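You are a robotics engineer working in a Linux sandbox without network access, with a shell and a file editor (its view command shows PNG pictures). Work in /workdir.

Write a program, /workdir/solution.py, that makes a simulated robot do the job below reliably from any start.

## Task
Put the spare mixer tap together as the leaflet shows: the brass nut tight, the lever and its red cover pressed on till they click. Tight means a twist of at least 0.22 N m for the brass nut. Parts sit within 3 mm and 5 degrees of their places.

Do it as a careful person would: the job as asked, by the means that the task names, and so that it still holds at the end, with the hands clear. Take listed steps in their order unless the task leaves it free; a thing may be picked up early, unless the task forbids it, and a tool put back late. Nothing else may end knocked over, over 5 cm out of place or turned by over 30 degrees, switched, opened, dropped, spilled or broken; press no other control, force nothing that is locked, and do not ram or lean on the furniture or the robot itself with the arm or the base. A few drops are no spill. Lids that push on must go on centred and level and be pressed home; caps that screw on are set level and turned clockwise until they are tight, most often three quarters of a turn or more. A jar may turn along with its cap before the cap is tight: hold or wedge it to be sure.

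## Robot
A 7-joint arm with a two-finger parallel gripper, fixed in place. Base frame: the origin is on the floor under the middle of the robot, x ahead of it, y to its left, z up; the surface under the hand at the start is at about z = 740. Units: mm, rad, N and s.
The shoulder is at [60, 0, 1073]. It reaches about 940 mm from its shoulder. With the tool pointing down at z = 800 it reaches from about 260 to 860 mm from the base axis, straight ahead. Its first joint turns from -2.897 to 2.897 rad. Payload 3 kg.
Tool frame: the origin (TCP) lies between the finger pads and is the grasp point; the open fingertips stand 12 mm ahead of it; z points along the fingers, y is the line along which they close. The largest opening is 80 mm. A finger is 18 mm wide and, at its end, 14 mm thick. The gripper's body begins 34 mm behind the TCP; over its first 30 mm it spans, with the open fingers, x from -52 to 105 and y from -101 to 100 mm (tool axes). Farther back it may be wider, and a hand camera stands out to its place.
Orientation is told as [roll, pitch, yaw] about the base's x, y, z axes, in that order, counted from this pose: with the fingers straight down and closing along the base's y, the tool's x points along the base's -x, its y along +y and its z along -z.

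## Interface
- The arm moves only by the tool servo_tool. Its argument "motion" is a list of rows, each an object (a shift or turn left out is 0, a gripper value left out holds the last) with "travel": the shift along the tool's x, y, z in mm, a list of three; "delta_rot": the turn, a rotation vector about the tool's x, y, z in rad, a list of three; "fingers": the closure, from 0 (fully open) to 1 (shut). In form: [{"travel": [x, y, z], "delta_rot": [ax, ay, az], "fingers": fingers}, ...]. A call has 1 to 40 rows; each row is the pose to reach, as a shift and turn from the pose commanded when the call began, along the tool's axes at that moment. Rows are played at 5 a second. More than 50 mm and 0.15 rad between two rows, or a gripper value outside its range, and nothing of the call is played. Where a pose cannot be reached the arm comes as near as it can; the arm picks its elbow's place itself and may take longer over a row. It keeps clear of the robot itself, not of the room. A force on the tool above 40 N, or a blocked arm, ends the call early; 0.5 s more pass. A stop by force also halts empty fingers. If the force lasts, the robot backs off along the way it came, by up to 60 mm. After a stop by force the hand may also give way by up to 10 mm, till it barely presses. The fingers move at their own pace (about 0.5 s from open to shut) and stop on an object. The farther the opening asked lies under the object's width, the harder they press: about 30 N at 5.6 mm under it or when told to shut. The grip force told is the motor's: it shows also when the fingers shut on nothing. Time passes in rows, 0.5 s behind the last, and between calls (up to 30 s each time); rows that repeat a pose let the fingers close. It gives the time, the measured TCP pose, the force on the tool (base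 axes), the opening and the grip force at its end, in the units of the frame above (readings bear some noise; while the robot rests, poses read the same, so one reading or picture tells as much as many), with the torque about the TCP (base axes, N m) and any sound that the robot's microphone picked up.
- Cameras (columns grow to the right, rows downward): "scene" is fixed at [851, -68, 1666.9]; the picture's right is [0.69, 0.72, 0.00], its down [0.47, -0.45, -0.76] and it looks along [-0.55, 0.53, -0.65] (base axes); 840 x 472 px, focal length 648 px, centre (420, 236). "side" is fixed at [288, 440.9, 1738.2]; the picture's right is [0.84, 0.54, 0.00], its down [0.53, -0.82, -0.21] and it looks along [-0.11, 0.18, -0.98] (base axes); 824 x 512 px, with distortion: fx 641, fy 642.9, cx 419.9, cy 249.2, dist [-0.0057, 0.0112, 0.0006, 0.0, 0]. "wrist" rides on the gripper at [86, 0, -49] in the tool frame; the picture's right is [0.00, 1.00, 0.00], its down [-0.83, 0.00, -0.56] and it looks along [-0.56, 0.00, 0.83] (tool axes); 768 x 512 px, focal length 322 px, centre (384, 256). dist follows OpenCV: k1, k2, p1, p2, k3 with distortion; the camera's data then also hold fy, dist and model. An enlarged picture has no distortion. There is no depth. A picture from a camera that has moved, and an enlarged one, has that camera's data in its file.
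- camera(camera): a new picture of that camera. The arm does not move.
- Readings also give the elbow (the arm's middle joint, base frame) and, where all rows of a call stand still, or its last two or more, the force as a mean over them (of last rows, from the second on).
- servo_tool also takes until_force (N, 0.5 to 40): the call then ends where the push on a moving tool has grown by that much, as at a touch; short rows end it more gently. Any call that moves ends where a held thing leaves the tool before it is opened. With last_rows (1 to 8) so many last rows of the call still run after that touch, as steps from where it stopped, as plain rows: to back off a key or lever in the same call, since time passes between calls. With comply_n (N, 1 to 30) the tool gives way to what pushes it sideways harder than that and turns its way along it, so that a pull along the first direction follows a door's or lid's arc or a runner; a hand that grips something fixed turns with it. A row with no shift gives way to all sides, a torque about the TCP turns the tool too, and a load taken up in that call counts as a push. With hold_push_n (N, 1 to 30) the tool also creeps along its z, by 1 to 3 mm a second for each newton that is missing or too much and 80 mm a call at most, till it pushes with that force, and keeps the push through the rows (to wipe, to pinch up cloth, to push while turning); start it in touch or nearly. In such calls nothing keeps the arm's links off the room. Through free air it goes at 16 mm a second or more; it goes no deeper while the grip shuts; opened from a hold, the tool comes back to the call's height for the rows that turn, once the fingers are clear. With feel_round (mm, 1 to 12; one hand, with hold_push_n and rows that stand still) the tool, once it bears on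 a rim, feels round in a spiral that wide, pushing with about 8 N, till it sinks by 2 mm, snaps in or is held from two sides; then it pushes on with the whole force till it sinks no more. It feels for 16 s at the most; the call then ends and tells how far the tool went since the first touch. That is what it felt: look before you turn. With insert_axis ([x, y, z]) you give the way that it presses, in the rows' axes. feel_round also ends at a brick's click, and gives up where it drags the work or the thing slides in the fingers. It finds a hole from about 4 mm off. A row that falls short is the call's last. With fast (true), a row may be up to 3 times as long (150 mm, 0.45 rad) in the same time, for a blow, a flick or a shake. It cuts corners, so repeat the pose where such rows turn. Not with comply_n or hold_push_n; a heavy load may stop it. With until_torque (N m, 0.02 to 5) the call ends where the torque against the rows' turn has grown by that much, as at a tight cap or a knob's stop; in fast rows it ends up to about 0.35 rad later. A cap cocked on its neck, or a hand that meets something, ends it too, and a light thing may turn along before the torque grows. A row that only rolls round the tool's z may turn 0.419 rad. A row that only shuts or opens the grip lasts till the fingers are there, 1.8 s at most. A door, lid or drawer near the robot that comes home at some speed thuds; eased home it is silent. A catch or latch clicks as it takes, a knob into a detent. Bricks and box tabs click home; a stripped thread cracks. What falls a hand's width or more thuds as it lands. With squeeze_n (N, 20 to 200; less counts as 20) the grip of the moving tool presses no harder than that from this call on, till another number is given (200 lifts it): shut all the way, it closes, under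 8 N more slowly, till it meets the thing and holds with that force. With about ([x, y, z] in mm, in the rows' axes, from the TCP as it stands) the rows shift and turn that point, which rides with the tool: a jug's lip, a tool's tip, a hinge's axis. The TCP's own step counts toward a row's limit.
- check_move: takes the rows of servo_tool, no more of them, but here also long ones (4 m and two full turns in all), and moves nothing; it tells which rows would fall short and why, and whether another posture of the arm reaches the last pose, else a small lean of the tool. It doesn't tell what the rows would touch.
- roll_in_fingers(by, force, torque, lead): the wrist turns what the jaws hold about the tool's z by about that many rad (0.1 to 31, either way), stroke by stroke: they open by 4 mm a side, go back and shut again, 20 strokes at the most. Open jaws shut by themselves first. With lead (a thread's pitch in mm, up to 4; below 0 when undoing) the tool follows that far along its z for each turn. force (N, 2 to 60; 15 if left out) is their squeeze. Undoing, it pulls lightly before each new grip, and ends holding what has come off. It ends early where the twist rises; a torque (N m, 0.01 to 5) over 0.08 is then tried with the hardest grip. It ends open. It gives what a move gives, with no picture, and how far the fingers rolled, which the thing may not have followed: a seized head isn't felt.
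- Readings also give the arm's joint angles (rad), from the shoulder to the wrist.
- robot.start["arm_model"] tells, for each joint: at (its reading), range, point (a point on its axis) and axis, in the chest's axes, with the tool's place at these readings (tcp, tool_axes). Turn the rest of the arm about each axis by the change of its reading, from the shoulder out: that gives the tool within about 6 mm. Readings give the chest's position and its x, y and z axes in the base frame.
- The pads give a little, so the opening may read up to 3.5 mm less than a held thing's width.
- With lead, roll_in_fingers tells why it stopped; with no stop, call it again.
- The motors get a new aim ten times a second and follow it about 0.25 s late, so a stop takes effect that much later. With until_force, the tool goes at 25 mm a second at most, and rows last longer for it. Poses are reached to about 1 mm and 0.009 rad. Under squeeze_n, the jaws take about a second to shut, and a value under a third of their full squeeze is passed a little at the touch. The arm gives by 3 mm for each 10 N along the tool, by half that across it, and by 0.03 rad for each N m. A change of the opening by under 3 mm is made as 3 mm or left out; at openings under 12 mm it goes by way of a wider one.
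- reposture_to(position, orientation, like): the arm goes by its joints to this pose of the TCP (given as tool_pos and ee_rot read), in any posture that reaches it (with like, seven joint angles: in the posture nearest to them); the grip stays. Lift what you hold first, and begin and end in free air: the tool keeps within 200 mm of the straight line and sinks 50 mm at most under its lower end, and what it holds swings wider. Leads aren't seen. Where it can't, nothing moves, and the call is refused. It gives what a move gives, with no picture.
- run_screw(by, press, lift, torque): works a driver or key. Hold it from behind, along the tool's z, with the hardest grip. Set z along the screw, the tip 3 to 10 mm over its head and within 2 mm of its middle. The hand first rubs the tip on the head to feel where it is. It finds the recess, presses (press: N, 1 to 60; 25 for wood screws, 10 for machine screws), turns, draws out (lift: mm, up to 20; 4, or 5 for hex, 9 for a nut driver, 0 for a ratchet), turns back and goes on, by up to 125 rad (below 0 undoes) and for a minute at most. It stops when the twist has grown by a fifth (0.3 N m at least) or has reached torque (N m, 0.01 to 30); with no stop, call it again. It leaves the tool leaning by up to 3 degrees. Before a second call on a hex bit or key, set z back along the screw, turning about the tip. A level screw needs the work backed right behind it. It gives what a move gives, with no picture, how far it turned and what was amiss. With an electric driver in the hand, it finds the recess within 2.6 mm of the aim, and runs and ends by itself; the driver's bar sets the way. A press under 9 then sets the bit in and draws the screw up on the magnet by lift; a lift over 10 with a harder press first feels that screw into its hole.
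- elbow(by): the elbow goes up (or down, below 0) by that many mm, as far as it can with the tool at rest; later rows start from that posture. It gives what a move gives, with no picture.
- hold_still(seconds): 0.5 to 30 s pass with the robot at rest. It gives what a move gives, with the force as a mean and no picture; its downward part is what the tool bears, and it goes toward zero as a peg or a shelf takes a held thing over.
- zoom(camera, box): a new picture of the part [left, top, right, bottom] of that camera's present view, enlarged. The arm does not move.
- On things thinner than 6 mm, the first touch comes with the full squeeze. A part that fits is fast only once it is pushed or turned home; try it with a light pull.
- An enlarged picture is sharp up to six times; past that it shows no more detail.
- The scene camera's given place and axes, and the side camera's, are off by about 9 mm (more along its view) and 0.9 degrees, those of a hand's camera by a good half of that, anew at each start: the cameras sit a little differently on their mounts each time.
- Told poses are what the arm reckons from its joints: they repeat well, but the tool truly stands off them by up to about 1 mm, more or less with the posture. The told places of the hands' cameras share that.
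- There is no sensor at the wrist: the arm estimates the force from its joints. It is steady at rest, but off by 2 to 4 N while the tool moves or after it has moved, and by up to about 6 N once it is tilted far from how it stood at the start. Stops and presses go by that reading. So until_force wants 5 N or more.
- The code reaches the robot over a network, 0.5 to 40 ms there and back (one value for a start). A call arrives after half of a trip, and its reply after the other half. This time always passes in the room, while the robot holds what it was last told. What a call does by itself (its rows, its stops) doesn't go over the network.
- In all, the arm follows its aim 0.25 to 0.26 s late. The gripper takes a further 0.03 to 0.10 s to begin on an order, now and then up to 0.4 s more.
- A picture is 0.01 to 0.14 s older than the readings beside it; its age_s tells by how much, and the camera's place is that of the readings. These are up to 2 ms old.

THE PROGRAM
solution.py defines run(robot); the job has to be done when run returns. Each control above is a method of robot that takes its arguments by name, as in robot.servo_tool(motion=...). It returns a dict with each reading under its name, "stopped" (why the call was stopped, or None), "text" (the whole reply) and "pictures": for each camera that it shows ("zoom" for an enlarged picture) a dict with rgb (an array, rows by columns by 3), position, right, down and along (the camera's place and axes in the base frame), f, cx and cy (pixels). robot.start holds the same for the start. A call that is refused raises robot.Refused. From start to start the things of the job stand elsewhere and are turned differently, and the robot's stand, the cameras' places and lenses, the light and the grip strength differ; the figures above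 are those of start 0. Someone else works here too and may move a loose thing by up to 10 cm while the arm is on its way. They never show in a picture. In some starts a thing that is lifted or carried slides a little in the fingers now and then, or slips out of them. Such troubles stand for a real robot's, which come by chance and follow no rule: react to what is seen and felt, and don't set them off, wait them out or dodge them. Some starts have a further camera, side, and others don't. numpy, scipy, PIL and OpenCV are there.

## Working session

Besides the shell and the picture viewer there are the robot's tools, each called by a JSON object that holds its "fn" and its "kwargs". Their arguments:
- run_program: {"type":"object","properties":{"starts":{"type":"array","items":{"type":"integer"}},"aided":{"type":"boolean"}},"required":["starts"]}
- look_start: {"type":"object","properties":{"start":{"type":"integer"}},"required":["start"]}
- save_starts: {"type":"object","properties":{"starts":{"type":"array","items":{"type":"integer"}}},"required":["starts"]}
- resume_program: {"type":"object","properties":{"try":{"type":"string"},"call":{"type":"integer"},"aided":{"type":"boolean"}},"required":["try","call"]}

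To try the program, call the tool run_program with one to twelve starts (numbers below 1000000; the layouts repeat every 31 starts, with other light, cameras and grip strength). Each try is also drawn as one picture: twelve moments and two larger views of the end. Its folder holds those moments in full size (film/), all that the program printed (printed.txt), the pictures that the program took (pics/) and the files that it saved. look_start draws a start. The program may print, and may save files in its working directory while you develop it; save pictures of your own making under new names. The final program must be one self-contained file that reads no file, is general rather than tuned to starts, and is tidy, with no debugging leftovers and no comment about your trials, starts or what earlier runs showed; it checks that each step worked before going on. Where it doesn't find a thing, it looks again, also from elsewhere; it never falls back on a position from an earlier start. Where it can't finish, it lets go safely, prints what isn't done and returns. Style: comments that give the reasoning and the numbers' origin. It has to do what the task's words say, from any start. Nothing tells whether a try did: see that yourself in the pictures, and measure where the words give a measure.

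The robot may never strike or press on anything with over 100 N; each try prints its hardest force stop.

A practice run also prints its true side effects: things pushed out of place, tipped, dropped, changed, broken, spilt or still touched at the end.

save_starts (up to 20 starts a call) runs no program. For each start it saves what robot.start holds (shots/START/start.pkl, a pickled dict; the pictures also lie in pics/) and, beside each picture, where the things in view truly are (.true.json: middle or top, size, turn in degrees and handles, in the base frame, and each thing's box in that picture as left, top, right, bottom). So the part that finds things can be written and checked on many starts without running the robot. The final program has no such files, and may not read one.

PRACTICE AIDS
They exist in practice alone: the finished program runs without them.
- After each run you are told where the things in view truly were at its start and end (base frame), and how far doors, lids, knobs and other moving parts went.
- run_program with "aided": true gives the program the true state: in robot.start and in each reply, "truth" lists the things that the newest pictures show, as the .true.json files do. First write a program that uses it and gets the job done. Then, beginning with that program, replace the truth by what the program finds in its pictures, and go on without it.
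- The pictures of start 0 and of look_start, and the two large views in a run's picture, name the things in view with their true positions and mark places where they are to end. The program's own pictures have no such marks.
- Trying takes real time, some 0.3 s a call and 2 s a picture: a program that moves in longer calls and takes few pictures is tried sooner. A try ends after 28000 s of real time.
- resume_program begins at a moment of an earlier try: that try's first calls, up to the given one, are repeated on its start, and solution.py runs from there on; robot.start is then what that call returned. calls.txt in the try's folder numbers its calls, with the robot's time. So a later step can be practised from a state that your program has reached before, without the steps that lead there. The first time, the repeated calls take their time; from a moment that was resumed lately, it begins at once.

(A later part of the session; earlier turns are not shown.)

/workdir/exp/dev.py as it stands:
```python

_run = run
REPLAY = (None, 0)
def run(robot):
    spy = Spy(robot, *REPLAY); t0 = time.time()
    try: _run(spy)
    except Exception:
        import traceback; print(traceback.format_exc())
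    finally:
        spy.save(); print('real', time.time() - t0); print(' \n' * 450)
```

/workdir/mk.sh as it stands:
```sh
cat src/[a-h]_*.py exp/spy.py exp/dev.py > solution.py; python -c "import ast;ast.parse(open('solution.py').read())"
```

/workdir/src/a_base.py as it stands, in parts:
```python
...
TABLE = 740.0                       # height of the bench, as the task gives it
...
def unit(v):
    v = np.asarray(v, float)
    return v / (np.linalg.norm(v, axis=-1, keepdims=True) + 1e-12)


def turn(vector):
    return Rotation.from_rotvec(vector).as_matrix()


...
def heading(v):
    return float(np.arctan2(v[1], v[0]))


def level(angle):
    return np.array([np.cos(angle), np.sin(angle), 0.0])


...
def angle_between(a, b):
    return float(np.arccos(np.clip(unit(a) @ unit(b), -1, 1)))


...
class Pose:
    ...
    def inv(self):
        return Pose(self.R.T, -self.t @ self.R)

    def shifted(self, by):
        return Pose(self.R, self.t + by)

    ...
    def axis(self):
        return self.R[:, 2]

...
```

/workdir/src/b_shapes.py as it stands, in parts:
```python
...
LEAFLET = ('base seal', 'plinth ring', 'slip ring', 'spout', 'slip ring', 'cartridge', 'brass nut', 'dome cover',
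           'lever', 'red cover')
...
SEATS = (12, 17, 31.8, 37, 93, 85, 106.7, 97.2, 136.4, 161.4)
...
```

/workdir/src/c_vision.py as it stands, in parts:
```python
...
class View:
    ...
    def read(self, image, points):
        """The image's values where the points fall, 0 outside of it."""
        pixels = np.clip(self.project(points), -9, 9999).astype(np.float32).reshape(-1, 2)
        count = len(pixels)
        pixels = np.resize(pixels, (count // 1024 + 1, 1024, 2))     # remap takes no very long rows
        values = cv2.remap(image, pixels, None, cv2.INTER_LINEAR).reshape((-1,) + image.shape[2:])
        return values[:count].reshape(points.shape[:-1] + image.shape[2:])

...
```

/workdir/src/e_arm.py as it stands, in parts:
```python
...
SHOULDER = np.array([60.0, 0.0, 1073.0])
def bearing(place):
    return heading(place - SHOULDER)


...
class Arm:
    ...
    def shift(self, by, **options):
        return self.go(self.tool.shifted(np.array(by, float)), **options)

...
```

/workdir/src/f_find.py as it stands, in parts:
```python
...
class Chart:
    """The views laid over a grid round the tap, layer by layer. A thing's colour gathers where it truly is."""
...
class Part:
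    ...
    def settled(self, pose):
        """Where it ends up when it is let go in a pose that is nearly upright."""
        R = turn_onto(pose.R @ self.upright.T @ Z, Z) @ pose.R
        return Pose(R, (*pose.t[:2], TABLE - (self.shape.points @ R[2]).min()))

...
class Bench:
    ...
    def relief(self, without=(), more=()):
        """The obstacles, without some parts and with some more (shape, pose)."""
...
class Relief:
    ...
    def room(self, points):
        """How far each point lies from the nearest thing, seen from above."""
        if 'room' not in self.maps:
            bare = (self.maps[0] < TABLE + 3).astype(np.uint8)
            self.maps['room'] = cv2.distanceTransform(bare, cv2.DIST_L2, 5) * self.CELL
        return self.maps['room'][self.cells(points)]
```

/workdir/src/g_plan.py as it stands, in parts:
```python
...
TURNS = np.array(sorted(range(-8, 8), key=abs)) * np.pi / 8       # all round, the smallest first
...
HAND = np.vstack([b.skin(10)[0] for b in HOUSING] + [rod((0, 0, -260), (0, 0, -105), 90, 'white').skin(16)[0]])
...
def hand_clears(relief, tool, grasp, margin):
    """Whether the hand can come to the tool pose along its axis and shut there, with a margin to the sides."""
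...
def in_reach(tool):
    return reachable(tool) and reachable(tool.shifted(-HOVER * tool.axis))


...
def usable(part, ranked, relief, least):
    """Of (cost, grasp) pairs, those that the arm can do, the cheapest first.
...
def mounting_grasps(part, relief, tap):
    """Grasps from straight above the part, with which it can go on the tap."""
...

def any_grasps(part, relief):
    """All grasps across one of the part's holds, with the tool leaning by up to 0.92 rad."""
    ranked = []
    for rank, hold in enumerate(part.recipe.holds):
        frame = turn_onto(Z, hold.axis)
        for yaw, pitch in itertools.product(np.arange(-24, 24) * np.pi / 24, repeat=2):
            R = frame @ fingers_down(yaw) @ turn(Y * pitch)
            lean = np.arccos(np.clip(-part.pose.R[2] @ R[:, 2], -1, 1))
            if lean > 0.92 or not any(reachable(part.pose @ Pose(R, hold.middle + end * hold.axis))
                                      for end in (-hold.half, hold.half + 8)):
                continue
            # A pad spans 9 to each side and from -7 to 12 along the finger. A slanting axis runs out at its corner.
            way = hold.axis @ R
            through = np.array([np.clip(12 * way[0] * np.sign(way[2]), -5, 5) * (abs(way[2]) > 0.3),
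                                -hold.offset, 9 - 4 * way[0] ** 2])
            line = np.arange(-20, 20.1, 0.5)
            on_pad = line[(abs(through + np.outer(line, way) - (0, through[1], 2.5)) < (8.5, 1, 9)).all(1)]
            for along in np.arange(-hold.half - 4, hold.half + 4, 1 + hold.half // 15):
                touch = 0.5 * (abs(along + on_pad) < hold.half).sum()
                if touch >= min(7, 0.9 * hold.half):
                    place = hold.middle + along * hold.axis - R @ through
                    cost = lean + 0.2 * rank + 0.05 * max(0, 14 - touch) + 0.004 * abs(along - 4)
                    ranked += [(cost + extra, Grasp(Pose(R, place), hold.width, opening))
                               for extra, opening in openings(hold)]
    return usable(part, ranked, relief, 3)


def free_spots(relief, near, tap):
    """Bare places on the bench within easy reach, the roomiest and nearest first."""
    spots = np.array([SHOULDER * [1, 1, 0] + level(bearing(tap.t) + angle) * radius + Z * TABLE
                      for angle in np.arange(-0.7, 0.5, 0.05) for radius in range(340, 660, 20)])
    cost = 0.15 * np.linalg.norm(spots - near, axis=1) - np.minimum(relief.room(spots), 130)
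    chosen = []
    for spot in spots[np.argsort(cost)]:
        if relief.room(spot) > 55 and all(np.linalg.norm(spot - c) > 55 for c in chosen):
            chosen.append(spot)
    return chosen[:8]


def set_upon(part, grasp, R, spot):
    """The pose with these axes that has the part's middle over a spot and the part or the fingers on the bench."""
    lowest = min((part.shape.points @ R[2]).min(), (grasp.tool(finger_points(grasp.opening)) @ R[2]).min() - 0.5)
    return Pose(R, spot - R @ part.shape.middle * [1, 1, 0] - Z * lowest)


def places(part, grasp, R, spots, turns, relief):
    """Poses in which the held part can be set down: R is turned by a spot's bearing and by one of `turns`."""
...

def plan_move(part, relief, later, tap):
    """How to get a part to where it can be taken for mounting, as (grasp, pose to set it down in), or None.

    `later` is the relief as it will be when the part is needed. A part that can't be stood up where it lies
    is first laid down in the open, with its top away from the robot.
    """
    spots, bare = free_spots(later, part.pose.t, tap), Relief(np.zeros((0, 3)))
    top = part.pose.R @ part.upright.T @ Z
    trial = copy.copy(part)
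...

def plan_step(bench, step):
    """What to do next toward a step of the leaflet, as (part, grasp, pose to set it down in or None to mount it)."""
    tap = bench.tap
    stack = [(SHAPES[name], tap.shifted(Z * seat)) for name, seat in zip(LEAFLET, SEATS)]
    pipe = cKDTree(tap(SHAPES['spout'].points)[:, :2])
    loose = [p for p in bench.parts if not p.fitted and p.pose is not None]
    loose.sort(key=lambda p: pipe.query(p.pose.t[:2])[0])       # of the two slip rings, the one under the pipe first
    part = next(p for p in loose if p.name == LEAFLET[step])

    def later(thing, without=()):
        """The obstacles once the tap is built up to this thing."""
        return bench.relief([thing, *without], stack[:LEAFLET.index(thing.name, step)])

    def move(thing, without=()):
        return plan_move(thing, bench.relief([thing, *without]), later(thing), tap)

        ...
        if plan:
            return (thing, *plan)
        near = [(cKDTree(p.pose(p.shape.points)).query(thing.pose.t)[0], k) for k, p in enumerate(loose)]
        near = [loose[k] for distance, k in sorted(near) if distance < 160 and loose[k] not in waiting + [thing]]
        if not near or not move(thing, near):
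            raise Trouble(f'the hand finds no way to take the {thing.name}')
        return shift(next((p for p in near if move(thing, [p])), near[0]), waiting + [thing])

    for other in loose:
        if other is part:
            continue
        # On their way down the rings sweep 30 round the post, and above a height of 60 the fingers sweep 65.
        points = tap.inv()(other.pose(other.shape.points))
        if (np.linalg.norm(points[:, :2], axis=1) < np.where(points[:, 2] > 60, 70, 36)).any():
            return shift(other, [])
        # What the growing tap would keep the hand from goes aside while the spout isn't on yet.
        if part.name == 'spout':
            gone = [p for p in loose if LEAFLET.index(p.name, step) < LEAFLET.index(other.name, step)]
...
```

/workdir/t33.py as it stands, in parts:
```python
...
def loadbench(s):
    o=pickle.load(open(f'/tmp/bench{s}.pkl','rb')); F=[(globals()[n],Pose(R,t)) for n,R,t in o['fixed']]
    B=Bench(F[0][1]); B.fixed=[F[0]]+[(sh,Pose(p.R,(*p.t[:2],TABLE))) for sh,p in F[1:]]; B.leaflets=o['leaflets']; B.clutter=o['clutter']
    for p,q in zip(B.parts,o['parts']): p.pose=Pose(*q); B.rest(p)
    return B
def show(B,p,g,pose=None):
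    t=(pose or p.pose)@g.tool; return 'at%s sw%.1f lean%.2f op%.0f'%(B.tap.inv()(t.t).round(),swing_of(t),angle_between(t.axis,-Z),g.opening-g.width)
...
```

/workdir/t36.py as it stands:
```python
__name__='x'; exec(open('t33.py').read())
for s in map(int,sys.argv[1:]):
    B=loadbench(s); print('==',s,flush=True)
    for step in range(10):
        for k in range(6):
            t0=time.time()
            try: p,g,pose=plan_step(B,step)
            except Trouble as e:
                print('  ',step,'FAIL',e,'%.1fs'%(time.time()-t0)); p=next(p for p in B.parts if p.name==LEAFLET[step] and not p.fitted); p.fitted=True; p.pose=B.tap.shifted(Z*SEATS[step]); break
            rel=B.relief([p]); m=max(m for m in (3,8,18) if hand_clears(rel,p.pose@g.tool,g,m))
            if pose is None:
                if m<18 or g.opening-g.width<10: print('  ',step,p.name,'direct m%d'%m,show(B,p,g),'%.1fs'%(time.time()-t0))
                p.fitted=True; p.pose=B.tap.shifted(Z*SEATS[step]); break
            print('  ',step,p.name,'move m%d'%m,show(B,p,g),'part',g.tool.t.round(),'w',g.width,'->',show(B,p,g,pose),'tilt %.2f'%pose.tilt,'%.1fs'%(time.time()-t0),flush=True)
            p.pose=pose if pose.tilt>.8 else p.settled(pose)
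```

```bash
cd /workdir && export OMP_NUM_THREADS=1; grep ===== runs/010_start3/printed.txt; cat > t38.py <<'E'
__name__='x'; exec(open('t33.py').read())
B=loadbench(2); print(B.tap.t,B.tap.yaw,bearing(B.tap.t))
for step in range(4):
    for k in range(4 if step==3 else 3):
        p,g,pose=plan_step(B,step)
        if pose is None: p.fitted=True; p.pose=B.tap.shifted(Z*SEATS[step]); break
        p.pose=pose if pose.tilt>.8 else p.settled(pose); print(p.name,p.pose.t)
        if p.name=='spout': break
p=B.parts[3]; rel=B.relief([p]); print(p.pose.R, bearing(p.pose.t), np.linalg.norm((p.pose.t-SHOULDER)[:2]))
G=list(itertools.islice(any_grasps(p,rel),3000)); print(len(G))
top=p.pose.R@p.upright.T@Z
for short in (0,.15,.3):
    R=turn(unit(np.cross(top, Z)) * max(0, angle_between(top, Z) - short)) @ p.pose.R
    n=0
    for g in G:
        pose=set_upon(p,g,R,Z*TABLE); tool=pose@g.tool; fall=pose(p.shape.points)[:,2].min()-TABLE
        if tool.axis[2]<-.6:
            n+=1
            if n<8: print(short,g.tool.t,g.width,tool.axis,fall,tool(HAND)[:,2].min()-TABLE,show(B,p,g))
    print(short,n)
E
python t38.py
```

```text
===== 0 base seal mount [ -3.12 -23.7   14.  ] 25
===== 1 plinth ring mount [ 0.   0.  14.5] 74.5
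===== 2 slip ring mount [0.  0.  9.5] 72.2
===== 3 slip ring [ 558.2  -401.74  740.  ] [-0. -0. 13.] 72.2
===== 3 red cover [ 496.57 -199.51  740.  ] [-0. -0. 13.] 33.8
===== 3 spout mount [ 0.  0. 48.] 71
===== 4 slip ring mount [ 0.   0.  12.8] 72.2
===== 5 cartridge mount [ 0.  0. 48.] 39.1
===== 6 brass nut mount [ 0.  0. 16.] 65.7
===== 7 dome cover mount [ 0.  0. 26.] 73.4
===== 8 lever mount [ 0.  0. 18.] 59
===== 9 red cover mount [ 0.  0. 14.] 33.8
[179.1  667.84 739.96] -0.0013938924395659686 1.3943123025317152
plinth ring [229.12 427.78 740.  ]
slip ring [ 49.16 459.87 740.  ]
red cover [471.83 463.46 740.  ]
spout [297.19 376.31 767.47]
[[ 0.99  0.1   0.12]
 [-0.12 -0.01  0.99]
 [ 0.1  -1.    0.  ]] 1.0083819293346485 444.82431257613257
1754
0 [ 0.8  -1.94 47.91] 55 [ 0.21  0.72 -0.67] 0.0 -3.3782357484924432 at[ 125. -244.   30.] sw0.5 lean0.71 op16
0 [ 0.8  -1.94 49.91] 55 [ 0.21  0.72 -0.67] 0.0 -1.4454557922234699 at[ 125. -242.   30.] sw0.5 lean0.71 op16
0 [ 0.8  -1.94 51.91] 55 [ 0.21  0.72 -0.67] 0.0 0.4873241640455035 at[ 125. -240.   30.] sw0.5 lean0.71 op16
0 [ 0.8  -1.94 53.91] 55 [ 0.21  0.72 -0.67] 0.0 2.420104120314477 at[ 125. -238.   30.] sw0.5 lean0.71 op16
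0 [ 0.54 -2.03 57.91] 55 [ 0.31  0.7  -0.64] 0.0 3.097507267920264 at[ 126. -234.   30.] sw0.5 lean0.67 op16
0 [ 0.27 -2.08 59.91] 55 [ 0.41  0.68 -0.61] 0.0 1.825486213574095 at[ 126. -232.   30.] sw0.4 lean0.65 op16
0 [ 0.8  -1.94 47.91] 55 [ 0.21  0.72 -0.67] 0.0 -3.3782357484924432 at[ 125. -244.   30.] sw0.5 lean0.71 op8
0 12
0.15 [ 1.03 -2.49 47.33] 55 [ 0.16  0.71 -0.68] 0.0 -0.09363213447090857 at[ 125. -244.   30.] sw0.5 lean0.59 op16
0.15 [ 1.03 -2.49 49.33] 55 [ 0.16  0.71 -0.68] 0.0 1.8101998087381617 at[ 125. -242.   30.] sw0.5 lean0.59 op16
0.15 [ 1.03 -2.49 51.33] 55 [ 0.16  0.71 -0.68] 0.0 3.714031751947118 at[ 125. -240.   30.] sw0.5 lean0.59 op16
0.15 [ 1.03 -2.49 53.33] 55 [ 0.16  0.71 -0.68] 0.0 5.617863695156075 at[ 125. -238.   30.] sw0.5 lean0.59 op16
0.15 [ 0.7  -2.6  55.33] 55 [ 0.27  0.7  -0.66] 0.0 4.619992258106777 at[ 125. -236.   30.] sw0.4 lean0.55 op16
0.15 [ 1.03 -2.49 55.33] 55 [ 0.16  0.71 -0.68] 0.0 7.521695638365031 at[ 126. -236.   30.] sw0.5 lean0.59 op16
0.15 [ 0.7  -2.6  57.33] 55 [ 0.27  0.7  -0.66] 0.0 6.523824201315733 at[ 126. -234.   30.] sw0.4 lean0.55 op16
0.15 38
0.3 [ 1.95 -4.7  47.36] 55 [ 0.09  0.79 -0.6 ] 0.0 -7.821163718225989 at[ 125. -244.   32.] sw0.4 lean0.39 op16
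0.3 [ 1.95 -4.7  49.36] 55 [ 0.09  0.79 -0.6 ] 0.0 -5.989035749103095 at[ 126. -243.   32.] sw0.4 lean0.39 op16
0.3 [ 1.95 -4.7  51.36] 55 [ 0.09  0.79 -0.6 ] 0.0 -4.156907779980429 at[ 126. -241.   32.] sw0.4 lean0.39 op16
0.3 [ 1.24 -3.   48.76] 55 [ 0.11  0.71 -0.7 ] 0.0 5.018909320184548 at[ 125. -243.   31.] sw0.5 lean0.49 op16
0.3 [ 1.24 -3.   50.76] 55 [ 0.11  0.71 -0.7 ] 0.0 6.8510372893072145 at[ 125. -241.   31.] sw0.5 lean0.49 op16
0.3 [-70.42  -4.62  47.22] 19.6 [ 0.31  0.71 -0.63] 0.0 -21.821393605642243 at[  54. -236.   25.] sw-1.7 lean0.36 op16
0.3 [-72.26  -4.62  48.01] 19.6 [ 0.31  0.71 -0.63] 0.0 -21.595776743999977 at[  52. -235.   25.] sw-1.7 lean0.36 op16
0.3 258
```

```bash
cd /workdir && export OMP_NUM_THREADS=1; cat >> t38.py <<'E'
import collections
spots=free_spots(rel,p.pose.t,B.tap); print(np.array(spots))
R=turn(unit(np.cross(top, Z)) * max(0, angle_between(top, Z) - .15)) @ p.pose.R
for g in G:
    pose=set_upon(p,g,R,Z*TABLE); tool=pose@g.tool
    if tool.axis[2]<-.6 and tool(HAND)[:,2].min()-TABLE>3:
        c=collections.Counter()
        for spot,yaw in itertools.product(spots,TURNS-bearing(p.pose.t)):
            pose=set_upon(p,g,turn(Z*(bearing(spot)+yaw))@R,spot); tool=pose@g.tool
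            k=(bool(rel.room(pose(p.shape.points)).min()>28),bool(hand_clears(rel,tool,g,18)),bool(in_reach(tool)))
            if all(k):
                t=copy.copy(p); t.pose=p.settled(pose); k=k+(next(mounting_grasps(t,rel,B.tap),None) is not None,)
            c[k]+=1
        print(g.tool.t,g.opening,dict(c))
im=np.clip((rel.maps[0]-TABLE)*4,0,255).astype(np.uint8); cv2.imwrite('/tmp/m.png',cv2.resize(im.T[::-1][100:620,400:1000],None,fx=1.5,fy=1.5))
E
python t38.py | tail -32
```

```text
[ 0.7  -2.6  55.33] 71 {(True, False, False): 22, (False, False, False): 39, (True, True, False): 17, (False, True, False): 32, (False, False, True): 11, (True, False, True): 2, (False, True, True): 5}
[ 1.03 -2.49 55.33] 71 {(True, False, False): 21, (True, True, False): 18, (False, False, False): 37, (False, True, False): 28, (False, False, True): 14, (False, True, True): 8, (True, False, True): 2}
[ 0.7  -2.6  57.33] 71 {(True, False, False): 20, (True, True, False): 19, (False, False, False): 38, (False, True, False): 33, (False, True, True): 6, (True, False, True): 2, (False, False, True): 10}
[ 1.03 -2.49 57.33] 71 {(True, False, False): 19, (True, True, False): 20, (False, False, False): 34, (False, True, False): 31, (False, False, True): 14, (False, True, True): 8, (True, False, True): 2}
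[ 0.35 -2.67 59.33] 71 {(True, False, False): 23, (False, False, False): 38, (True, True, False): 16, (False, True, False): 35, (False, False, True): 11, (True, False, True): 2, (False, True, True): 3}
[ 0.7  -2.6  59.33] 71 {(True, False, False): 20, (True, True, False): 19, (False, False, False): 36, (False, True, False): 35, (False, True, True): 6, (True, False, True): 2, (False, False, True): 10}
[ 1.03 -2.49 51.33] 63 {(True, False, False): 25, (True, True, False): 14, (False, False, False): 38, (False, True, False): 27, (False, False, True): 15, (False, True, True): 7, (True, False, True): 2}
[ 1.03 -2.49 59.33] 71 {(True, False, False): 19, (True, True, False): 20, (False, False, False): 34, (False, True, False): 31, (False, False, True): 14, (False, True, True): 8, (True, False, True): 2}
[ 1.03 -2.49 53.33] 63 {(True, False, False): 22, (True, True, False): 17, (False, False, False): 38, (False, True, False): 27, (False, False, True): 15, (False, True, True): 7, (True, False, True): 2}
[ 0.7  -2.6  55.33] 63 {(True, False, False): 22, (False, False, False): 39, (True, True, False): 17, (False, True, False): 32, (False, False, True): 11, (True, False, True): 2, (False, True, True): 5}
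[ 1.03 -2.49 55.33] 63 {(True, False, False): 21, (True, True, False): 18, (False, False, False): 37, (False, True, False): 28, (False, False, True): 14, (False, True, True): 8, (True, False, True): 2}
[ 0.7  -2.6  57.33] 63 {(True, False, False): 20, (True, True, False): 19, (False, False, False): 38, (False, True, False): 33, (False, True, True): 6, (True, False, True): 2, (False, False, True): 10}
[ 1.03 -2.49 57.33] 63 {(True, False, False): 19, (True, True, False): 20, (False, False, False): 34, (False, True, False): 31, (False, False, True): 14, (False, True, True): 8, (True, False, True): 2}
[ 0.35 -2.67 59.33] 63 {(True, False, False): 23, (False, False, False): 38, (True, True, False): 16, (False, True, False): 35, (False, False, True): 11, (True, False, True): 2, (False, True, True): 3}
[ 0.7  -2.6  59.33] 63 {(True, False, False): 20, (True, True, False): 19, (False, False, False): 36, (False, True, False): 35, (False, True, True): 6, (True, False, True): 2, (False, False, True): 10}
[ 1.03 -2.49 59.33] 63 {(True, False, False): 19, (True, True, False): 20, (False, False, False): 34, (False, True, False): 31, (False, False, True): 14, (False, True, True): 8, (True, False, True): 2}
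[ 0.8  -1.94 47.91] 71 {(True, False, False): 18, (True, True, False): 21, (False, False, False): 34, (False, True, False): 31, (False, False, True): 14, (False, True, True): 8, (True, False, True): 2}
[ 0.8  -1.94 49.91] 71 {(True, False, False): 18, (True, True, False): 21, (False, False, False): 34, (False, True, False): 31, (False, False, True): 14, (False, True, True): 8, (True, False, True): 2}
[ 0.8  -1.94 51.91] 71 {(True, False, False): 17, (True, True, False): 22, (False, False, False): 33, (False, True, False): 32, (False, False, True): 13, (False, True, True): 9, (True, False, True): 2}
[ 0.8  -1.94 53.91] 71 {(True, False, False): 16, (True, True, False): 23, (False, False, False): 32, (False, True, False): 33, (False, False, True): 12, (False, True, True): 10, (True, False, True): 2}
[ 0.54 -2.03 57.91] 71 {(True, False, False): 17, (True, True, False): 22, (False, False, False): 33, (False, True, False): 36, (False, True, True): 9, (True, True, True, True): 1, (False, False, True): 9, (True, False, True): 1}
[-0.27 -2.08 57.91] 71 {(True, False, False): 14, (True, True, False): 20, (False, False, False): 31, (False, True, False): 47, (True, True, True, True): 2, (True, False, True): 5, (False, True, True): 4, (False, False, True): 5}
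[ 0.27 -2.08 59.91] 71 {(True, False, False): 17, (True, True, False): 22, (False, False, False): 30, (False, True, False): 43, (False, False, True): 7, (True, True, True, True): 1, (True, False, True): 1, (False, True, True): 7}
[ 0.8  -1.94 47.91] 63 {(True, False, False): 18, (True, True, False): 21, (False, False, False): 34, (False, True, False): 31, (False, False, True): 14, (False, True, True): 8, (True, False, True): 2}
[ 0.8  -1.94 49.91] 63 {(True, False, False): 18, (True, True, False): 21, (False, False, False): 34, (False, True, False): 31, (False, False, True): 14, (False, True, True): 8, (True, False, True): 2}
[ 0.8  -1.94 51.91] 63 {(True, False, False): 17, (True, True, False): 22, (False, False, False): 33, (False, True, False): 32, (False, False, True): 13, (False, True, True): 9, (True, False, True): 2}
[-0.27 -2.08 59.91] 71 {(True, False, False): 14, (True, True, False): 20, (False, False, False): 31, (False, True, False): 47, (True, True, True, True): 2, (True, False, True): 5, (False, True, True): 4, (False, False, True): 5}
[ 0.8  -1.94 53.91] 63 {(True, False, False): 16, (True, True, False): 23, (False, False, False): 32, (False, True, False): 33, (False, False, True): 12, (False, True, True): 10, (True, False, True): 2}
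[ 0.54 -2.03 57.91] 63 {(True, False, False): 17, (True, True, False): 22, (False, False, False): 33, (False, True, False): 36, (False, True, True): 9, (True, True, True, True): 1, (False, False, True): 9, (True, False, True): 1}
[-0.27 -2.08 57.91] 63 {(True, False, False): 14, (True, True, False): 20, (False, False, False): 31, (False, True, False): 47, (True, True, True, True): 2, (True, False, True): 5, (False, True, True): 4, (False, False, True): 5}
[ 0.27 -2.08 59.91] 63 {(True, False, False): 17, (True, True, False): 22, (False, False, False): 30, (False, True, False): 43, (False, False, True): 7, (True, True, True, True): 1, (True, False, True): 1, (False, True, True): 7}
[-0.27 -2.08 59.91] 63 {(True, False, False): 14, (True, True, False): 20, (False, False, False): 31, (False, True, False): 47, (True, True, True, True): 2, (True, False, True): 5, (False, True, True): 4, (False, False, True): 5}
```

View /tmp/m.png

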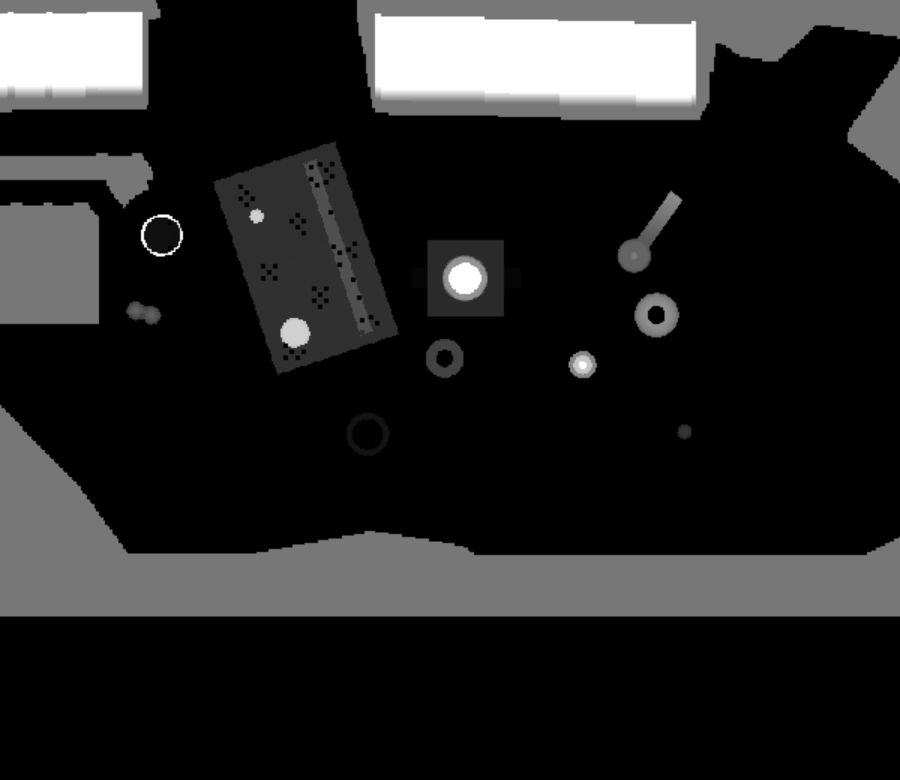

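```bash
cd /workdir && cat > ed.py <<'E'
def sub(f,a,b):
    f='/workdir/src/'+[n for n in __import__('os').listdir('/workdir/src') if n.startswith(f)][0]
    s=open(f).read(); assert s.count(a)==1,(f,a,s.count(a))
    open(f,'w').write(s.replace(a,b))
def between(f,a,b,new):
    f='/workdir/src/'+[n for n in __import__('os').listdir('/workdir/src') if n.startswith(f)][0]
    s=open(f).read(); assert s.count(a)==1,(f,a,s.count(a)); i=s.index(a); j=s.index(b,i) if b else len(s)
    open(f,'w').write(s[:i]+new+s[j:])
E
python - <<'E'
from ed import *
sub('g','''def any_grasps(part, relief):
    """All grasps across one of the part's holds, with the tool leaning by up to 0.92 rad."""''','''def any_grasps(part):
    """(cost, grasp) for all grasps across one of the part's holds, with the tool leaning by up to 0.92 rad."""''')
sub('g',"    return usable(part, ranked, relief, 3)\n","    return ranked\n")
between('g','def free_spots(','def set_upon','''def free_spots(relief, near, tap):
    """Bare places on the bench within easy reach, the roomiest and nearest first."""
    spots = np.array([SHOULDER * [1, 1, 0] + level(bearing(tap.t) + angle) * radius + Z * TABLE
                      for angle in np.arange(-0.8, 0.6, 0.05) for radius in range(340, 660, 20)])
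    spots = spots[(relief.room(spots) > 55) & (tap.inv()(spots)[:, 1] > Chart.CORNER[1])]
    cost = 0.15 * np.linalg.norm(spots - near, axis=1) - np.minimum(relief.room(spots), 130)
    chosen = []
    for spot in spots[np.argsort(cost)]:
        if all(np.linalg.norm(spot - c) > 55 for c in chosen):
            chosen.append(spot)
    return chosen[:14]


''')
between('g','def plan_move(','def plan_step','''def plan_move(part, relief, later, tap, detour=True):
    """How to get a part to where it can be taken for mounting, as (grasp, pose to set it down in), or None.

    `later` is the relief as it will be when the part is needed. A part that can't be stood up where it lies
    takes a detour: it is first laid down in the open, with its top away from the robot.
    """
    ranked, spots = any_grasps(part), free_spots(later, part.pose.t, tap)
    top = part.pose.R @ part.upright.T @ Z
    tipped = angle_between(top, Z)
    trial = copy.copy(part)

    def sets_gently(grasp, R):
        """Whether the part, with these axes, gets down to the bench before the hand does."""
        pose = set_upon(part, grasp, R, np.zeros(3))
        return pose(part.shape.points)[:, 2].min() < 3.5 and (pose @ grasp.tool)(HAND)[:, 2].min() > 3

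    def grasps(R, most):
        steep = [(cost, grasp) for cost, grasp in ranked if R[2] @ grasp.tool.axis < -0.6]
        return list(itertools.islice((g for g in usable(part, steep, relief, 3) if sets_gently(g, R)), most))

    # Set down up to 0.3 rad short of upright, a part falls the rest of the way by itself.
    for short in (s for s in (0, 0.15, 0.3) if s <= tipped):
        R = turn(unit(np.cross(top, Z)) * (tipped - short)) @ part.pose.R
        for grasp in grasps(R, 16):
            for pose in places(part, grasp, R, spots, TURNS - bearing(part.pose.t), later):
                trial.pose = part.settled(pose)
                if next(mounting_grasps(trial, later, tap), None):
                    return grasp, pose
    if not detour or tipped < 0.5:
        return None
    lying = grasps(part.pose.R, 30)
    for spot in [s for s in spots if np.linalg.norm(s[:2]) < 590][:6]:
        options = ((g, pose) for g in lying
                   for pose in places(part, g, part.pose.R, [spot], np.array([0, 0.2, -0.2]) - heading(top), later))
        for grasp, trial.pose in itertools.islice(options, 1):
            if plan_move(trial, later, later, tap, detour=False):
                return grasp, trial.pose
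    return None


''')
between('g','    for other in loose:\n        if other is part',None,'''    others = [p for p in loose if p is not part]
    for other in others:
        # On their way down the rings sweep 30 round the post, and above a height of 60 the fingers sweep 65.
        points = tap.inv()(other.pose(other.shape.points))
        if (np.linalg.norm(points[:, :2], axis=1) < np.where(points[:, 2] > 60, 70, 36)).any():
            return shift(other, [])
    grasp = next(mounting_grasps(part, bench.relief([part]), tap), None)
    if grasp is None:
        return shift(part, [])
    # What the growing tap would keep the hand from goes aside while the spout isn't on yet.
    for other in others if part.name == 'spout' else []:
        gone = [p for p in loose if LEAFLET.index(p.name, step) < LEAFLET.index(other.name, step)]
        plan = not next(mounting_grasps(other, later(other, gone), tap), None) and move(other)
        if plan:
            return (other, *plan)
    return part, grasp, None
''')
E
sh mk.sh; export OMP_NUM_THREADS=1; (python t36.py 0 1 2 3 4 6 7 > /tmp/a.txt 2>&1 & python t36.py 8 9 10 11 12 13 14 15 > /tmp/b.txt 2>&1; wait); cat /tmp/a.txt /tmp/b.txt | grep -E '==|spout|FAIL|rror|m3' | cut -c1-190
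```

```text
== 0
   0 spout move m18 at[-18. 113.  45.] sw3.3 lean0.05 op16 part [-0. -0. 41.] w 55 -> at[ 189. -154.   47.] sw3.0 lean0.13 op16 tilt 0.26 0.6s
== 1
   3 spout move m18 at[-322.  -77.   26.] sw-0.2 lean0.08 op16 part [-64.  -5.  42.] w 19.6 -> at[-266. -202.   27.] sw-1.7 lean0.08 op16 tilt 1.57 2.1s
   3 spout move m3 at[-224. -150.   29.] sw0.3 lean0.80 op16 part [-0. -1. 60.] w 55 -> at[-341. -211.   65.] sw2.7 lean0.85 op16 tilt 0.26 0.7s
== 2
   3 spout move m18 at[-317.  -74.   26.] sw-0.1 lean0.06 op16 part [-50.  -5.  36.] w 19.6 -> at[-264. -232.   28.] sw-1.7 lean0.06 op16 tilt 1.57 2.3s
   3 spout move m8 at[-238. -183.   29.] sw0.3 lean0.81 op16 part [-0. -1. 60.] w 55 -> at[-260. -251.   65.] sw3.1 lean0.85 op16 tilt 0.26 0.7s
== 3
== 4
== 6
   1 spout move m18 at[  -3. -132.   46.] sw1.3 lean0.14 op16 part [-1.  0. 41.] w 55 -> at[-124. -189.   46.] sw1.1 lean0.13 op16 tilt 0.26 3.1s
== 7
== 8
== 9
   3 red cover move m3 at[309. 108.  17.] sw3.2 lean0.79 op16 part [-1. -1. 16.] w 17.8 -> at[ 296. -186.   17.] sw-1.1 lean0.79 op16 tilt 0.00 0.7s
== 10
== 11
== 12
   3 spout move m18 at[-339.  -61.   27.] sw-0.2 lean0.07 op16 part [-61.  -5.  41.] w 19.6 -> at[ 158. -226.   27.] sw-1.7 lean0.07 op16 tilt 1.55 2.5s
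   3 spout move m18 at[ 219. -240.   31.] sw0.5 lean0.81 op16 part [ 1. -1. 48.] w 55 -> at[ 216. -165.   53.] sw2.5 lean0.72 op16 tilt 0.26 0.8s
   3 red cover move m3 at[144. 160.  15.] sw3.3 lean0.26 op16 part [ 0.  1. 15.] w 17.8 -> at[ 378. -216.   15.] sw3.3 lean0.26 op16 tilt 0.00 0.8s
== 13
   3 spout move m8 at[-328.   69.   33.] sw1.0 lean0.17 op16 part [1. 5. 5.] w 55 -> at[-306. -274.   36.] sw-0.4 lean0.17 op16 tilt 1.53 1.6s
   3 spout move m18 at[-324. -231.   35.] sw-0.5 lean0.71 op16 part [ 1.  2. 52.] w 55 -> at[-172. -210.   57.] sw2.2 lean0.81 op16 tilt 0.26 0.8s
== 14
== 15
```

{"fn": "run_program", "kwargs": {"starts": [1,0,9,6]}}

```text
start 1: the program ran to its end; ended at 759 s after 227 calls; force stops 0; side effects: none; picture: runs/011_start1/film.png
truly, at the start (base frame, mm): base seal middle [25.0, 580.0, 762.0], turned 5.0 degrees; plinth ring middle [135.0, 499.0, 747.0], turned -152.0 degrees; slip ring middle [17.0, 670.0, 762.0], turned 5.0 degrees; swivel spout middle [-139.0, 532.0, 760.0], turned 121.0 degrees; slip ring middle [9.0, 759.0, 762.0], turned 5.0 degrees; tap cartridge middle [433.0, 586.0, 774.0], turned 60.0 degrees; dome cover middle [276.0, 702.0, 758.0], turned 78.0 degrees; brass nut middle [158.0, 723.0, 748.0], turned -100.0 degrees; spare tap lever middle [405.0, 734.0, 758.0], turned -143.0 degrees; screw cover middle [230.0, 783.0, 746.0], turned 113.0 degrees
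truly, at the end (base frame, mm): base seal middle [180.0, 618.0, 754.0], turned -24.0 degrees; plinth ring middle [181.0, 618.0, 764.0], turned -155.0 degrees; slip ring middle [181.0, 618.0, 774.0], turned -13.0 degrees; swivel spout middle [106.0, 618.0, 819.0], turned 0.0 degrees; slip ring middle [180.0, 618.0, 835.0], turned -14.0 degrees; tap cartridge middle [181.0, 617.0, 859.0], turned 80.0 degrees; dome cover middle [276.0, 702.0, 758.0], turned 78.0 degrees; brass nut middle [180.0, 618.0, 859.0], turned -40.0 degrees; spare tap lever middle [405.0, 734.0, 758.0], turned -143.0 degrees; screw cover middle [383.0, 431.0, 746.0], turned 88.0 degrees; tap parts board middle [-28.0, 666.0, 766.0], turned 5.0 degrees; tap leaflet middle [195.0, 933.0, 873.0], turned 0.0 degrees
 -0.12] w79.8/0.1 out of reach approached as far as the arm can: row 5 (row 5: joint 7 at its end (1 is at the shoulder); short by 1.0 mm and 0.122 rad)
      miss [ 1.15 -1.97 30.5 ] [   11.47    24.67 -1037.28]
  [222] t752.1 elbow by=400 [181.8 615.5 982.2] [0.009 0.021 -0.559] F[-1.0 -0.2 -0.9] T[0.18 -0.02 -0.07] w79.8/0.1 out of reach approached as far as the arm can: row 1
  [223] t753.1 13  [180.7 615.1 982.1] [0.011 0.026 -0.551] F[-0.8 -0.5 -0.9] T[0.23 -0.01 0.07] w79.8/0.2 out of reach approached as far as the arm can: row 2 (row 2: joint 2 7 at its end (1 is at the shoulder); short by 1.0 mm and 0.157 rad)
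      miss [-0.05 -2.47 30.2 ] [   12.48    26.75 -1029.29]
  [224] t754.1 elbow by=400 [181.2 615.0 982.4] [0.011 0.022 -0.552] F[-1.2 0.0 -1.8] T[0.24 0.01 0.05] w79.8/0.0 out of reach approached as far as the arm can: row 1
  [225] t755.1 13  [181.6 615.0 981.9] [0.011 0.024 -0.552] F[-0.2 1.0 -1.8] T[0.05 0.11 0.0] w79.8/0.1 out of reach approached as far as the arm can: row 2 (row 2: joint 7 at its end (1 is at the shoulder); short by 1.0 mm and 0.157 rad)
      miss [ 0.85 -2.57 30.  ] [   12.42    24.65 -1030.29]
  [226] t756.0 elbow by=400 [181.8 614.9 981.9] [0.011 0.024 -0.552] F[0.0 1.1 -1.9] T[0.05 0.12 0.0] w79.8/0.0 out of reach approached as far as the arm can: row 1
Stopped: the arm doesn't get to where it has to. Not done: brass nut, dome cover, lever, red cover.
  [227] t758.5 6  [180.2 615.0 1041.3] [0.011 0.026 -0.56] F[-0.3 0.5 -2.2] T[0.1 -0.05 -0.04] w79.8/0.1 
      miss [-1.6   0.1   1.08] [ 1.06  1.7  -8.  ]
real 1333.4770681858063

start 0: the program ran to its end; ended at 960 s after 465 calls; force stops 17, the hardest at 60 N; side effects: none; picture: runs/011_start0/film.png
truly, at the start (base frame, mm): base seal middle [57.0, 570.0, 762.0], turned 3.0 degrees; plinth ring middle [447.0, 564.0, 747.0], turned 13.0 degrees; slip ring middle [52.0, 660.0, 762.0], turned 3.0 degrees; swivel spout middle [202.0, 659.0, 775.0], turned 82.0 degrees; slip ring middle [47.0, 750.0, 762.0], turned 3.0 degrees; tap cartridge middle [468.0, 688.0, 774.0], turned -149.0 degrees; dome cover middle [375.0, 662.0, 758.0], turned -22.0 degrees; brass nut middle [212.0, 482.0, 748.0], turned -83.0 degrees; spare tap lever middle [368.0, 798.0, 758.0], turned 177.0 degrees; screw cover middle [343.0, 595.0, 746.0], turned -159.0 degrees; rail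 knob middle [-145.0, 578.0, 752.0], turned 0.0 degrees; rail knob middle [-205.0, 578.0, 752.0], turned 0.0 degrees; tap parts board middle [7.0, 658.0, 766.0], turned 3.0 degrees; cutlery pot middle [-175.0, 673.0, 787.0], turned 0.0 degrees
truly, at the end (base frame, mm): base seal middle [230.0, 618.0, 754.0], turned -9.0 degrees; plinth ring middle [230.0, 618.0, 764.0], turned -130.0 degrees; slip ring middle [230.0, 618.0, 774.0], turned -12.0 degrees; swivel spout middle [156.0, 618.0, 819.0], turned 0.0 degrees; slip ring middle [230.0, 618.0, 835.0], turned 3.0 degrees; tap cartridge middle [230.0, 618.0, 859.0], turned -130.0 degrees; dome cover middle [375.0, 662.0, 758.0], turned -22.0 degrees; brass nut middle [230.0, 618.0, 859.0], turned 0.0 degrees; spare tap lever middle [111.0, 416.0, 758.0], turned -58.0 degrees; screw cover middle [569.0, 388.0, 746.0], turned 174.0 degrees; tap parts board middle [7.0, 658.0, 766.0], turned 3.0 degrees; tap leaflet middle [230.0, 937.0, 873.0], turned 0.0 degrees
01 1.316] F[3.9 0.0 -0.6] T[0.06 0.62 0.0] w48.8/30.3 
  [456] t944.9 6  [230.5 617.8 876.2] [-0.005 0.014 1.316] F[0.5 -2.0 -13.6] T[-0.07 0.5 -0.06] w48.0/27.4 
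      miss [-0.1 -0.4 -4.8] [-3.87  1.01  0.  ]
  [457] t945.8 4  [231.0 618.7 921.9] [-0.007 0.01 1.309] F[1.3 0.7 -2.0] T[0.1 0.36 -0.09] w0.0/21.8 stopped in row 2: the held thing left the tool; the commanded pose is now the measured one
      miss [ 0.49  1.52 -0.93] [-11.49  -4.13   8.09]
TROUBLE the brass nut slipped in the fingers
  [458] t947.4 3  [231.0 618.8 922.1] [-0.007 0.01 1.309] F[1.3 0.7 -1.6] T[0.1 0.37 -0.1] w66.0/0.1 
  [459] t949.5 8  [230.8 619.5 982.1] [-0.007 0.01 1.309] F[2.4 0.8 0.5] T[0.09 0.45 -0.05] w66.0/0.1 
      miss [0.05 0.01 0.  ] [0. 0. 0.]
  [460] t952.4 12  [230.3 617.1 951.4] [0.0 0.002 0.403] F[2.7 0.5 -1.3] T[0.06 0.57 -0.11] w80.0/0.1 
      miss [-0.21 -0.08 -0.43] [-0.78  1.84  2.06]
  [461] pic
  [462] t956.6 18  [230.4 616.6 952.0] [-0.002 0.0 2.196] F[2.2 -0.1 3.1] T[0.17 0.4 0.04] w80.0/0.1 
      miss [-0.05 -0.63  0.13] [ 1.17 -1.62 -4.94]
  [463] t957.8 elbow by=400 [230.3 617.2 952.0] [-0.002 0.0 2.196] F[3.1 -0.1 -0.1] T[0.17 0.62 -0.04] w80.0/0.0 out of reach approached as far as the arm can: row 1
  [464] pic
SEAT brass nut 2 [0.23 0.31 2.41] [-0.48  0.89  0.  ] 0.83 0.8876396417617798
Stopped: the brass nut slipped in the fingers. Not done: brass nut, dome cover, lever, red cover.
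  [465] t960.3 8  [230.2 616.6 1040.5] [-0.002 0.0 2.196] F[2.3 0.5 -1.6] T[0.16 0.38 -0.23] w80.0/0.1 
      miss [-0.17 -0.68  0.21] [ 0.6   0.58 -0.96]
real 1549.1352303028107

start 9: the program ran to its end; ended at 636 s after 265 calls; force stops 0; side effects: none; picture: runs/011_start9/film.png
truly, at the start (base frame, mm): base seal middle [26.0, 540.0, 762.0], turned -7.0 degrees; plinth ring middle [355.0, 762.0, 747.0], turned 138.0 degrees; slip ring middle [37.0, 629.0, 762.0], turned -7.0 degrees; swivel spout middle [-54.0, 624.0, 797.0], turned -97.0 degrees; slip ring middle [48.0, 719.0, 762.0], turned -7.0 degrees; tap cartridge middle [147.0, 704.0, 774.0], turned -174.0 degrees; dome cover middle [258.0, 765.0, 758.0], turned -64.0 degrees; brass nut middle [200.0, 472.0, 748.0], turned -168.0 degrees; spare tap lever middle [459.0, 633.0, 758.0], turned 97.0 degrees; screw cover middle [540.0, 727.0, 746.0], turned -26.0 degrees; tap parts board middle [-8.0, 635.0, 766.0], turned -7.0 degrees
truly, at the end (base frame, mm): base seal middle [230.0, 618.0, 755.0], turned -110.0 degrees; plinth ring middle [230.0, 618.0, 764.0], turned 144.0 degrees; slip ring middle [231.0, 618.0, 774.0], turned -106.0 degrees; swivel spout middle [156.0, 618.0, 819.0], turned 0.0 degrees; slip ring middle [230.0, 618.0, 835.0], turned -74.0 degrees; tap cartridge middle [230.0, 618.0, 859.0], turned -9.0 degrees; dome cover middle [230.0, 618.0, 856.0], turned -66.0 degrees; brass nut middle [230.0, 618.0, 855.0], turned 170.0 degrees; spare tap lever middle [192.0, 618.0, 895.0], turned 0.0 degrees; screw cover middle [230.0, 618.0, 908.0], turned 101.0 degrees; tap parts board middle [-8.0, 635.0, 766.0], turned -7.0 degrees; tap leaflet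 middle [230.0, 937.0, 873.0], turned 0.0 degrees
0.0 -0.012 1.297] F[-0.9 0.5 0.3] T[-0.33 -0.08 0.42] w16.9/29.2 
      miss [ 0.24 -0.17 -0.9 ] [ 1.11  0.49 -0.07]
  [258] t620.7 2  [229.8 619.2 924.7] [0.0 -0.012 1.297] F[0.0 1.0 -0.8] T[-0.33 -0.02 0.3] w16.9/29.0 
      miss [-0.66  0.03  0.4 ] [ 1.11  0.49 -0.07]
  [259] t623.4 10 until_force=6.0 [230.0 619.1 917.0] [0.0 -0.012 1.297] F[-0.7 0.4 0.0] T[-0.14 0.0 0.41] w16.9/29.1 stopped in row 10: FORCE
      miss [-0.46 -0.07  2.7 ] [1.11 0.49 0.  ]
ENTRY red cover 162.69606676542253 [-0.7  0.4  0. ]
  [260] t624.5 3 until_force=6.0 [230.1 619.5 917.0] [0.0 -0.012 1.297] F[-0.7 0.7 -0.4] T[-0.16 -0.02 0.38] w16.9/28.7 stopped in row 3: FORCE
      miss [-0.36  0.33  4.3 ] [1.11 0.49 0.  ]
DOWN red cover 162.69606676542253 [-0.7  0.7 -0.4]
  [261] t627.2 18 until_force=15 [230.0 620.0 916.9] [0.0 -0.012 1.297] F[-0.9 0.9 1.0] T[-0.16 -0.03 0.34] w16.9/29.3 stopped in row 11: FORCE
      miss [-0.1  0.5 13.9] [0. 0. 0.]
  [262] t630.8 18 until_force=21 [230.3 620.3 914.4] [0.0 -0.019 1.297] F[-0.9 0.2 0.6] T[-0.12 -0.09 0.32] w16.9/29.0 heard: snap | stopped in row 16: FORCE
      miss [ 0.3  0.3 11.5] [ 6.74 -1.89 -0.  ]
  [263] t632.1 3  [229.5 619.4 913.8] [0.0 -0.01 1.297] F[0.0 1.1 0.1] T[-0.3 0.01 0.34] w33.9/0.1 
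  [264] t634.2 8  [230.0 618.7 973.9] [0.0 -0.01 1.297] F[-1.0 3.5 -2.8] T[-0.33 -0.18 0.19] w33.9/0.0 
      miss [ 0.66 -0.12  0.1 ] [0. 0. 0.]
The tap is put together.
  [265] t636.2 7  [229.5 618.0 1039.8] [0.0 -0.012 1.297] F[-1.8 1.7 -1.6] T[-0.32 -0.19 0.31] w33.9/0.1 
      miss [-0.5  -0.7  -0.31] [ 1.93 -0.54 -0.  ]
real 1155.7237498760223

start 6: the program ran to its end; ended at 617 s after 277 calls; force stops 0; side effects: none; picture: runs/011_start6/film.png
truly, at the start (base frame, mm): base seal middle [83.0, 575.0, 762.0], turned -4.0 degrees; plinth ring middle [306.0, 482.0, 747.0], turned -133.0 degrees; slip ring middle [89.0, 665.0, 762.0], turned -4.0 degrees; swivel spout middle [296.0, 476.0, 771.0], turned 172.0 degrees; slip ring middle [96.0, 754.0, 762.0], turned -4.0 degrees; tap cartridge middle [416.0, 721.0, 774.0], turned 47.0 degrees; dome cover middle [329.0, 371.0, 758.0], turned 129.0 degrees; brass nut middle [213.0, 727.0, 748.0], turned -105.0 degrees; spare tap lever middle [435.0, 588.0, 758.0], turned 7.0 degrees; screw cover middle [526.0, 713.0, 746.0], turned 141.0 degrees
truly, at the end (base frame, mm): base seal middle [230.0, 619.0, 755.0], turned -25.0 degrees; plinth ring middle [230.0, 617.0, 764.0], turned 107.0 degrees; slip ring middle [231.0, 618.0, 774.0], turned -20.0 degrees; swivel spout middle [156.0, 618.0, 819.0], turned 0.0 degrees; slip ring middle [230.0, 618.0, 835.0], turned -19.0 degrees; tap cartridge middle [231.0, 618.0, 859.0], turned 55.0 degrees; dome cover middle [230.0, 618.0, 856.0], turned 151.0 degrees; brass nut middle [230.0, 618.0, 855.0], turned -155.0 degrees; spare tap lever middle [193.0, 618.0, 895.0], turned 0.0 degrees; screw cover middle [231.0, 618.0, 908.0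], turned 88.0 degrees; tap parts board middle [45.0, 668.0, 766.0], turned -4.0 degrees; tap leaflet middle [270.0, 936.0, 873.0], turned 0.0 degrees
 619.4 924.0] [0.0 -0.009 1.3] F[-0.6 0.2 -1.3] T[0.06 -0.13 0.14] w16.8/41.1 
      miss [-0.46 -0.24 -0.01] [ 5.8  -2.65 -0.  ]
  [270] t602.4 2  [230.2 620.2 924.0] [0.003 -0.002 1.3] F[-0.5 0.6 -1.1] T[0.01 -0.16 0.18] w16.8/41.5 
      miss [ 0.24  0.56 -0.01] [-0.14  2.11  0.01]
  [271] t604.5 10 until_force=6.0 [230.0 619.8 916.9] [0.003 -0.002 1.3] F[-0.1 -1.1 0.6] T[0.24 -0.12 0.19] w16.8/40.8 stopped in row 8: FORCE
      miss [0.04 0.16 2.89] [-0.14  2.11 -0.  ]
ENTRY red cover 162.8930672686173 [-0.1 -1.1  0.6]
  [272] t605.7 3 until_force=6.0 [230.0 620.2 916.8] [-0.003 0.003 1.3] F[0.6 -1.3 0.9] T[0.2 -0.06 0.18] w16.8/40.8 stopped in row 3: FORCE
      miss [0.04 0.56 4.39] [-6.56 -2.33 -0.  ]
DOWN red cover 162.79682595067266 [ 0.6 -1.3  0.9]
  [273] t608.4 18 until_force=15 [230.2 620.3 916.7] [-0.003 0.003 1.3] F[0.6 -1.2 2.2] T[0.17 -0.05 0.2] w16.8/41.1 stopped in row 11: FORCE
      miss [ 0.2  0.1 13.9] [0. 0. 0.]
  [274] t611.4 18 until_force=21 [230.4 619.9 915.4] [-0.002 0.003 1.3] F[-1.5 -4.1 2.7] T[0.2 -0.04 0.2] w16.8/41.5 heard: snap | stopped in row 13: FORCE
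      miss [ 0.2 -0.4 12.7] [ 0.27  0.96 -0.  ]
  [275] t613.2 3  [230.4 619.9 915.3] [-0.003 0.002 1.3] F[0.3 -0.6 0.4] T[0.2 -0.08 0.22] w33.7/0.1 
  [276] t615.3 8  [229.6 620.3 975.7] [-0.003 0.002 1.3] F[-0.1 0.2 -1.4] T[-0.03 -0.09 0.11] w33.7/0.0 
      miss [-0.66  0.24  0.4 ] [0. 0. 0.]
The tap is put together.
  [277] t617.2 7  [229.4 620.3 1040.3] [-0.003 0.002 1.3] F[0.2 -1.4 -2.8] T[0.25 -0.04 0.15] w33.7/0.1 
      miss [-0.2   0.    0.08] [0. 0. 0.]
real 1107.2889206409454
```

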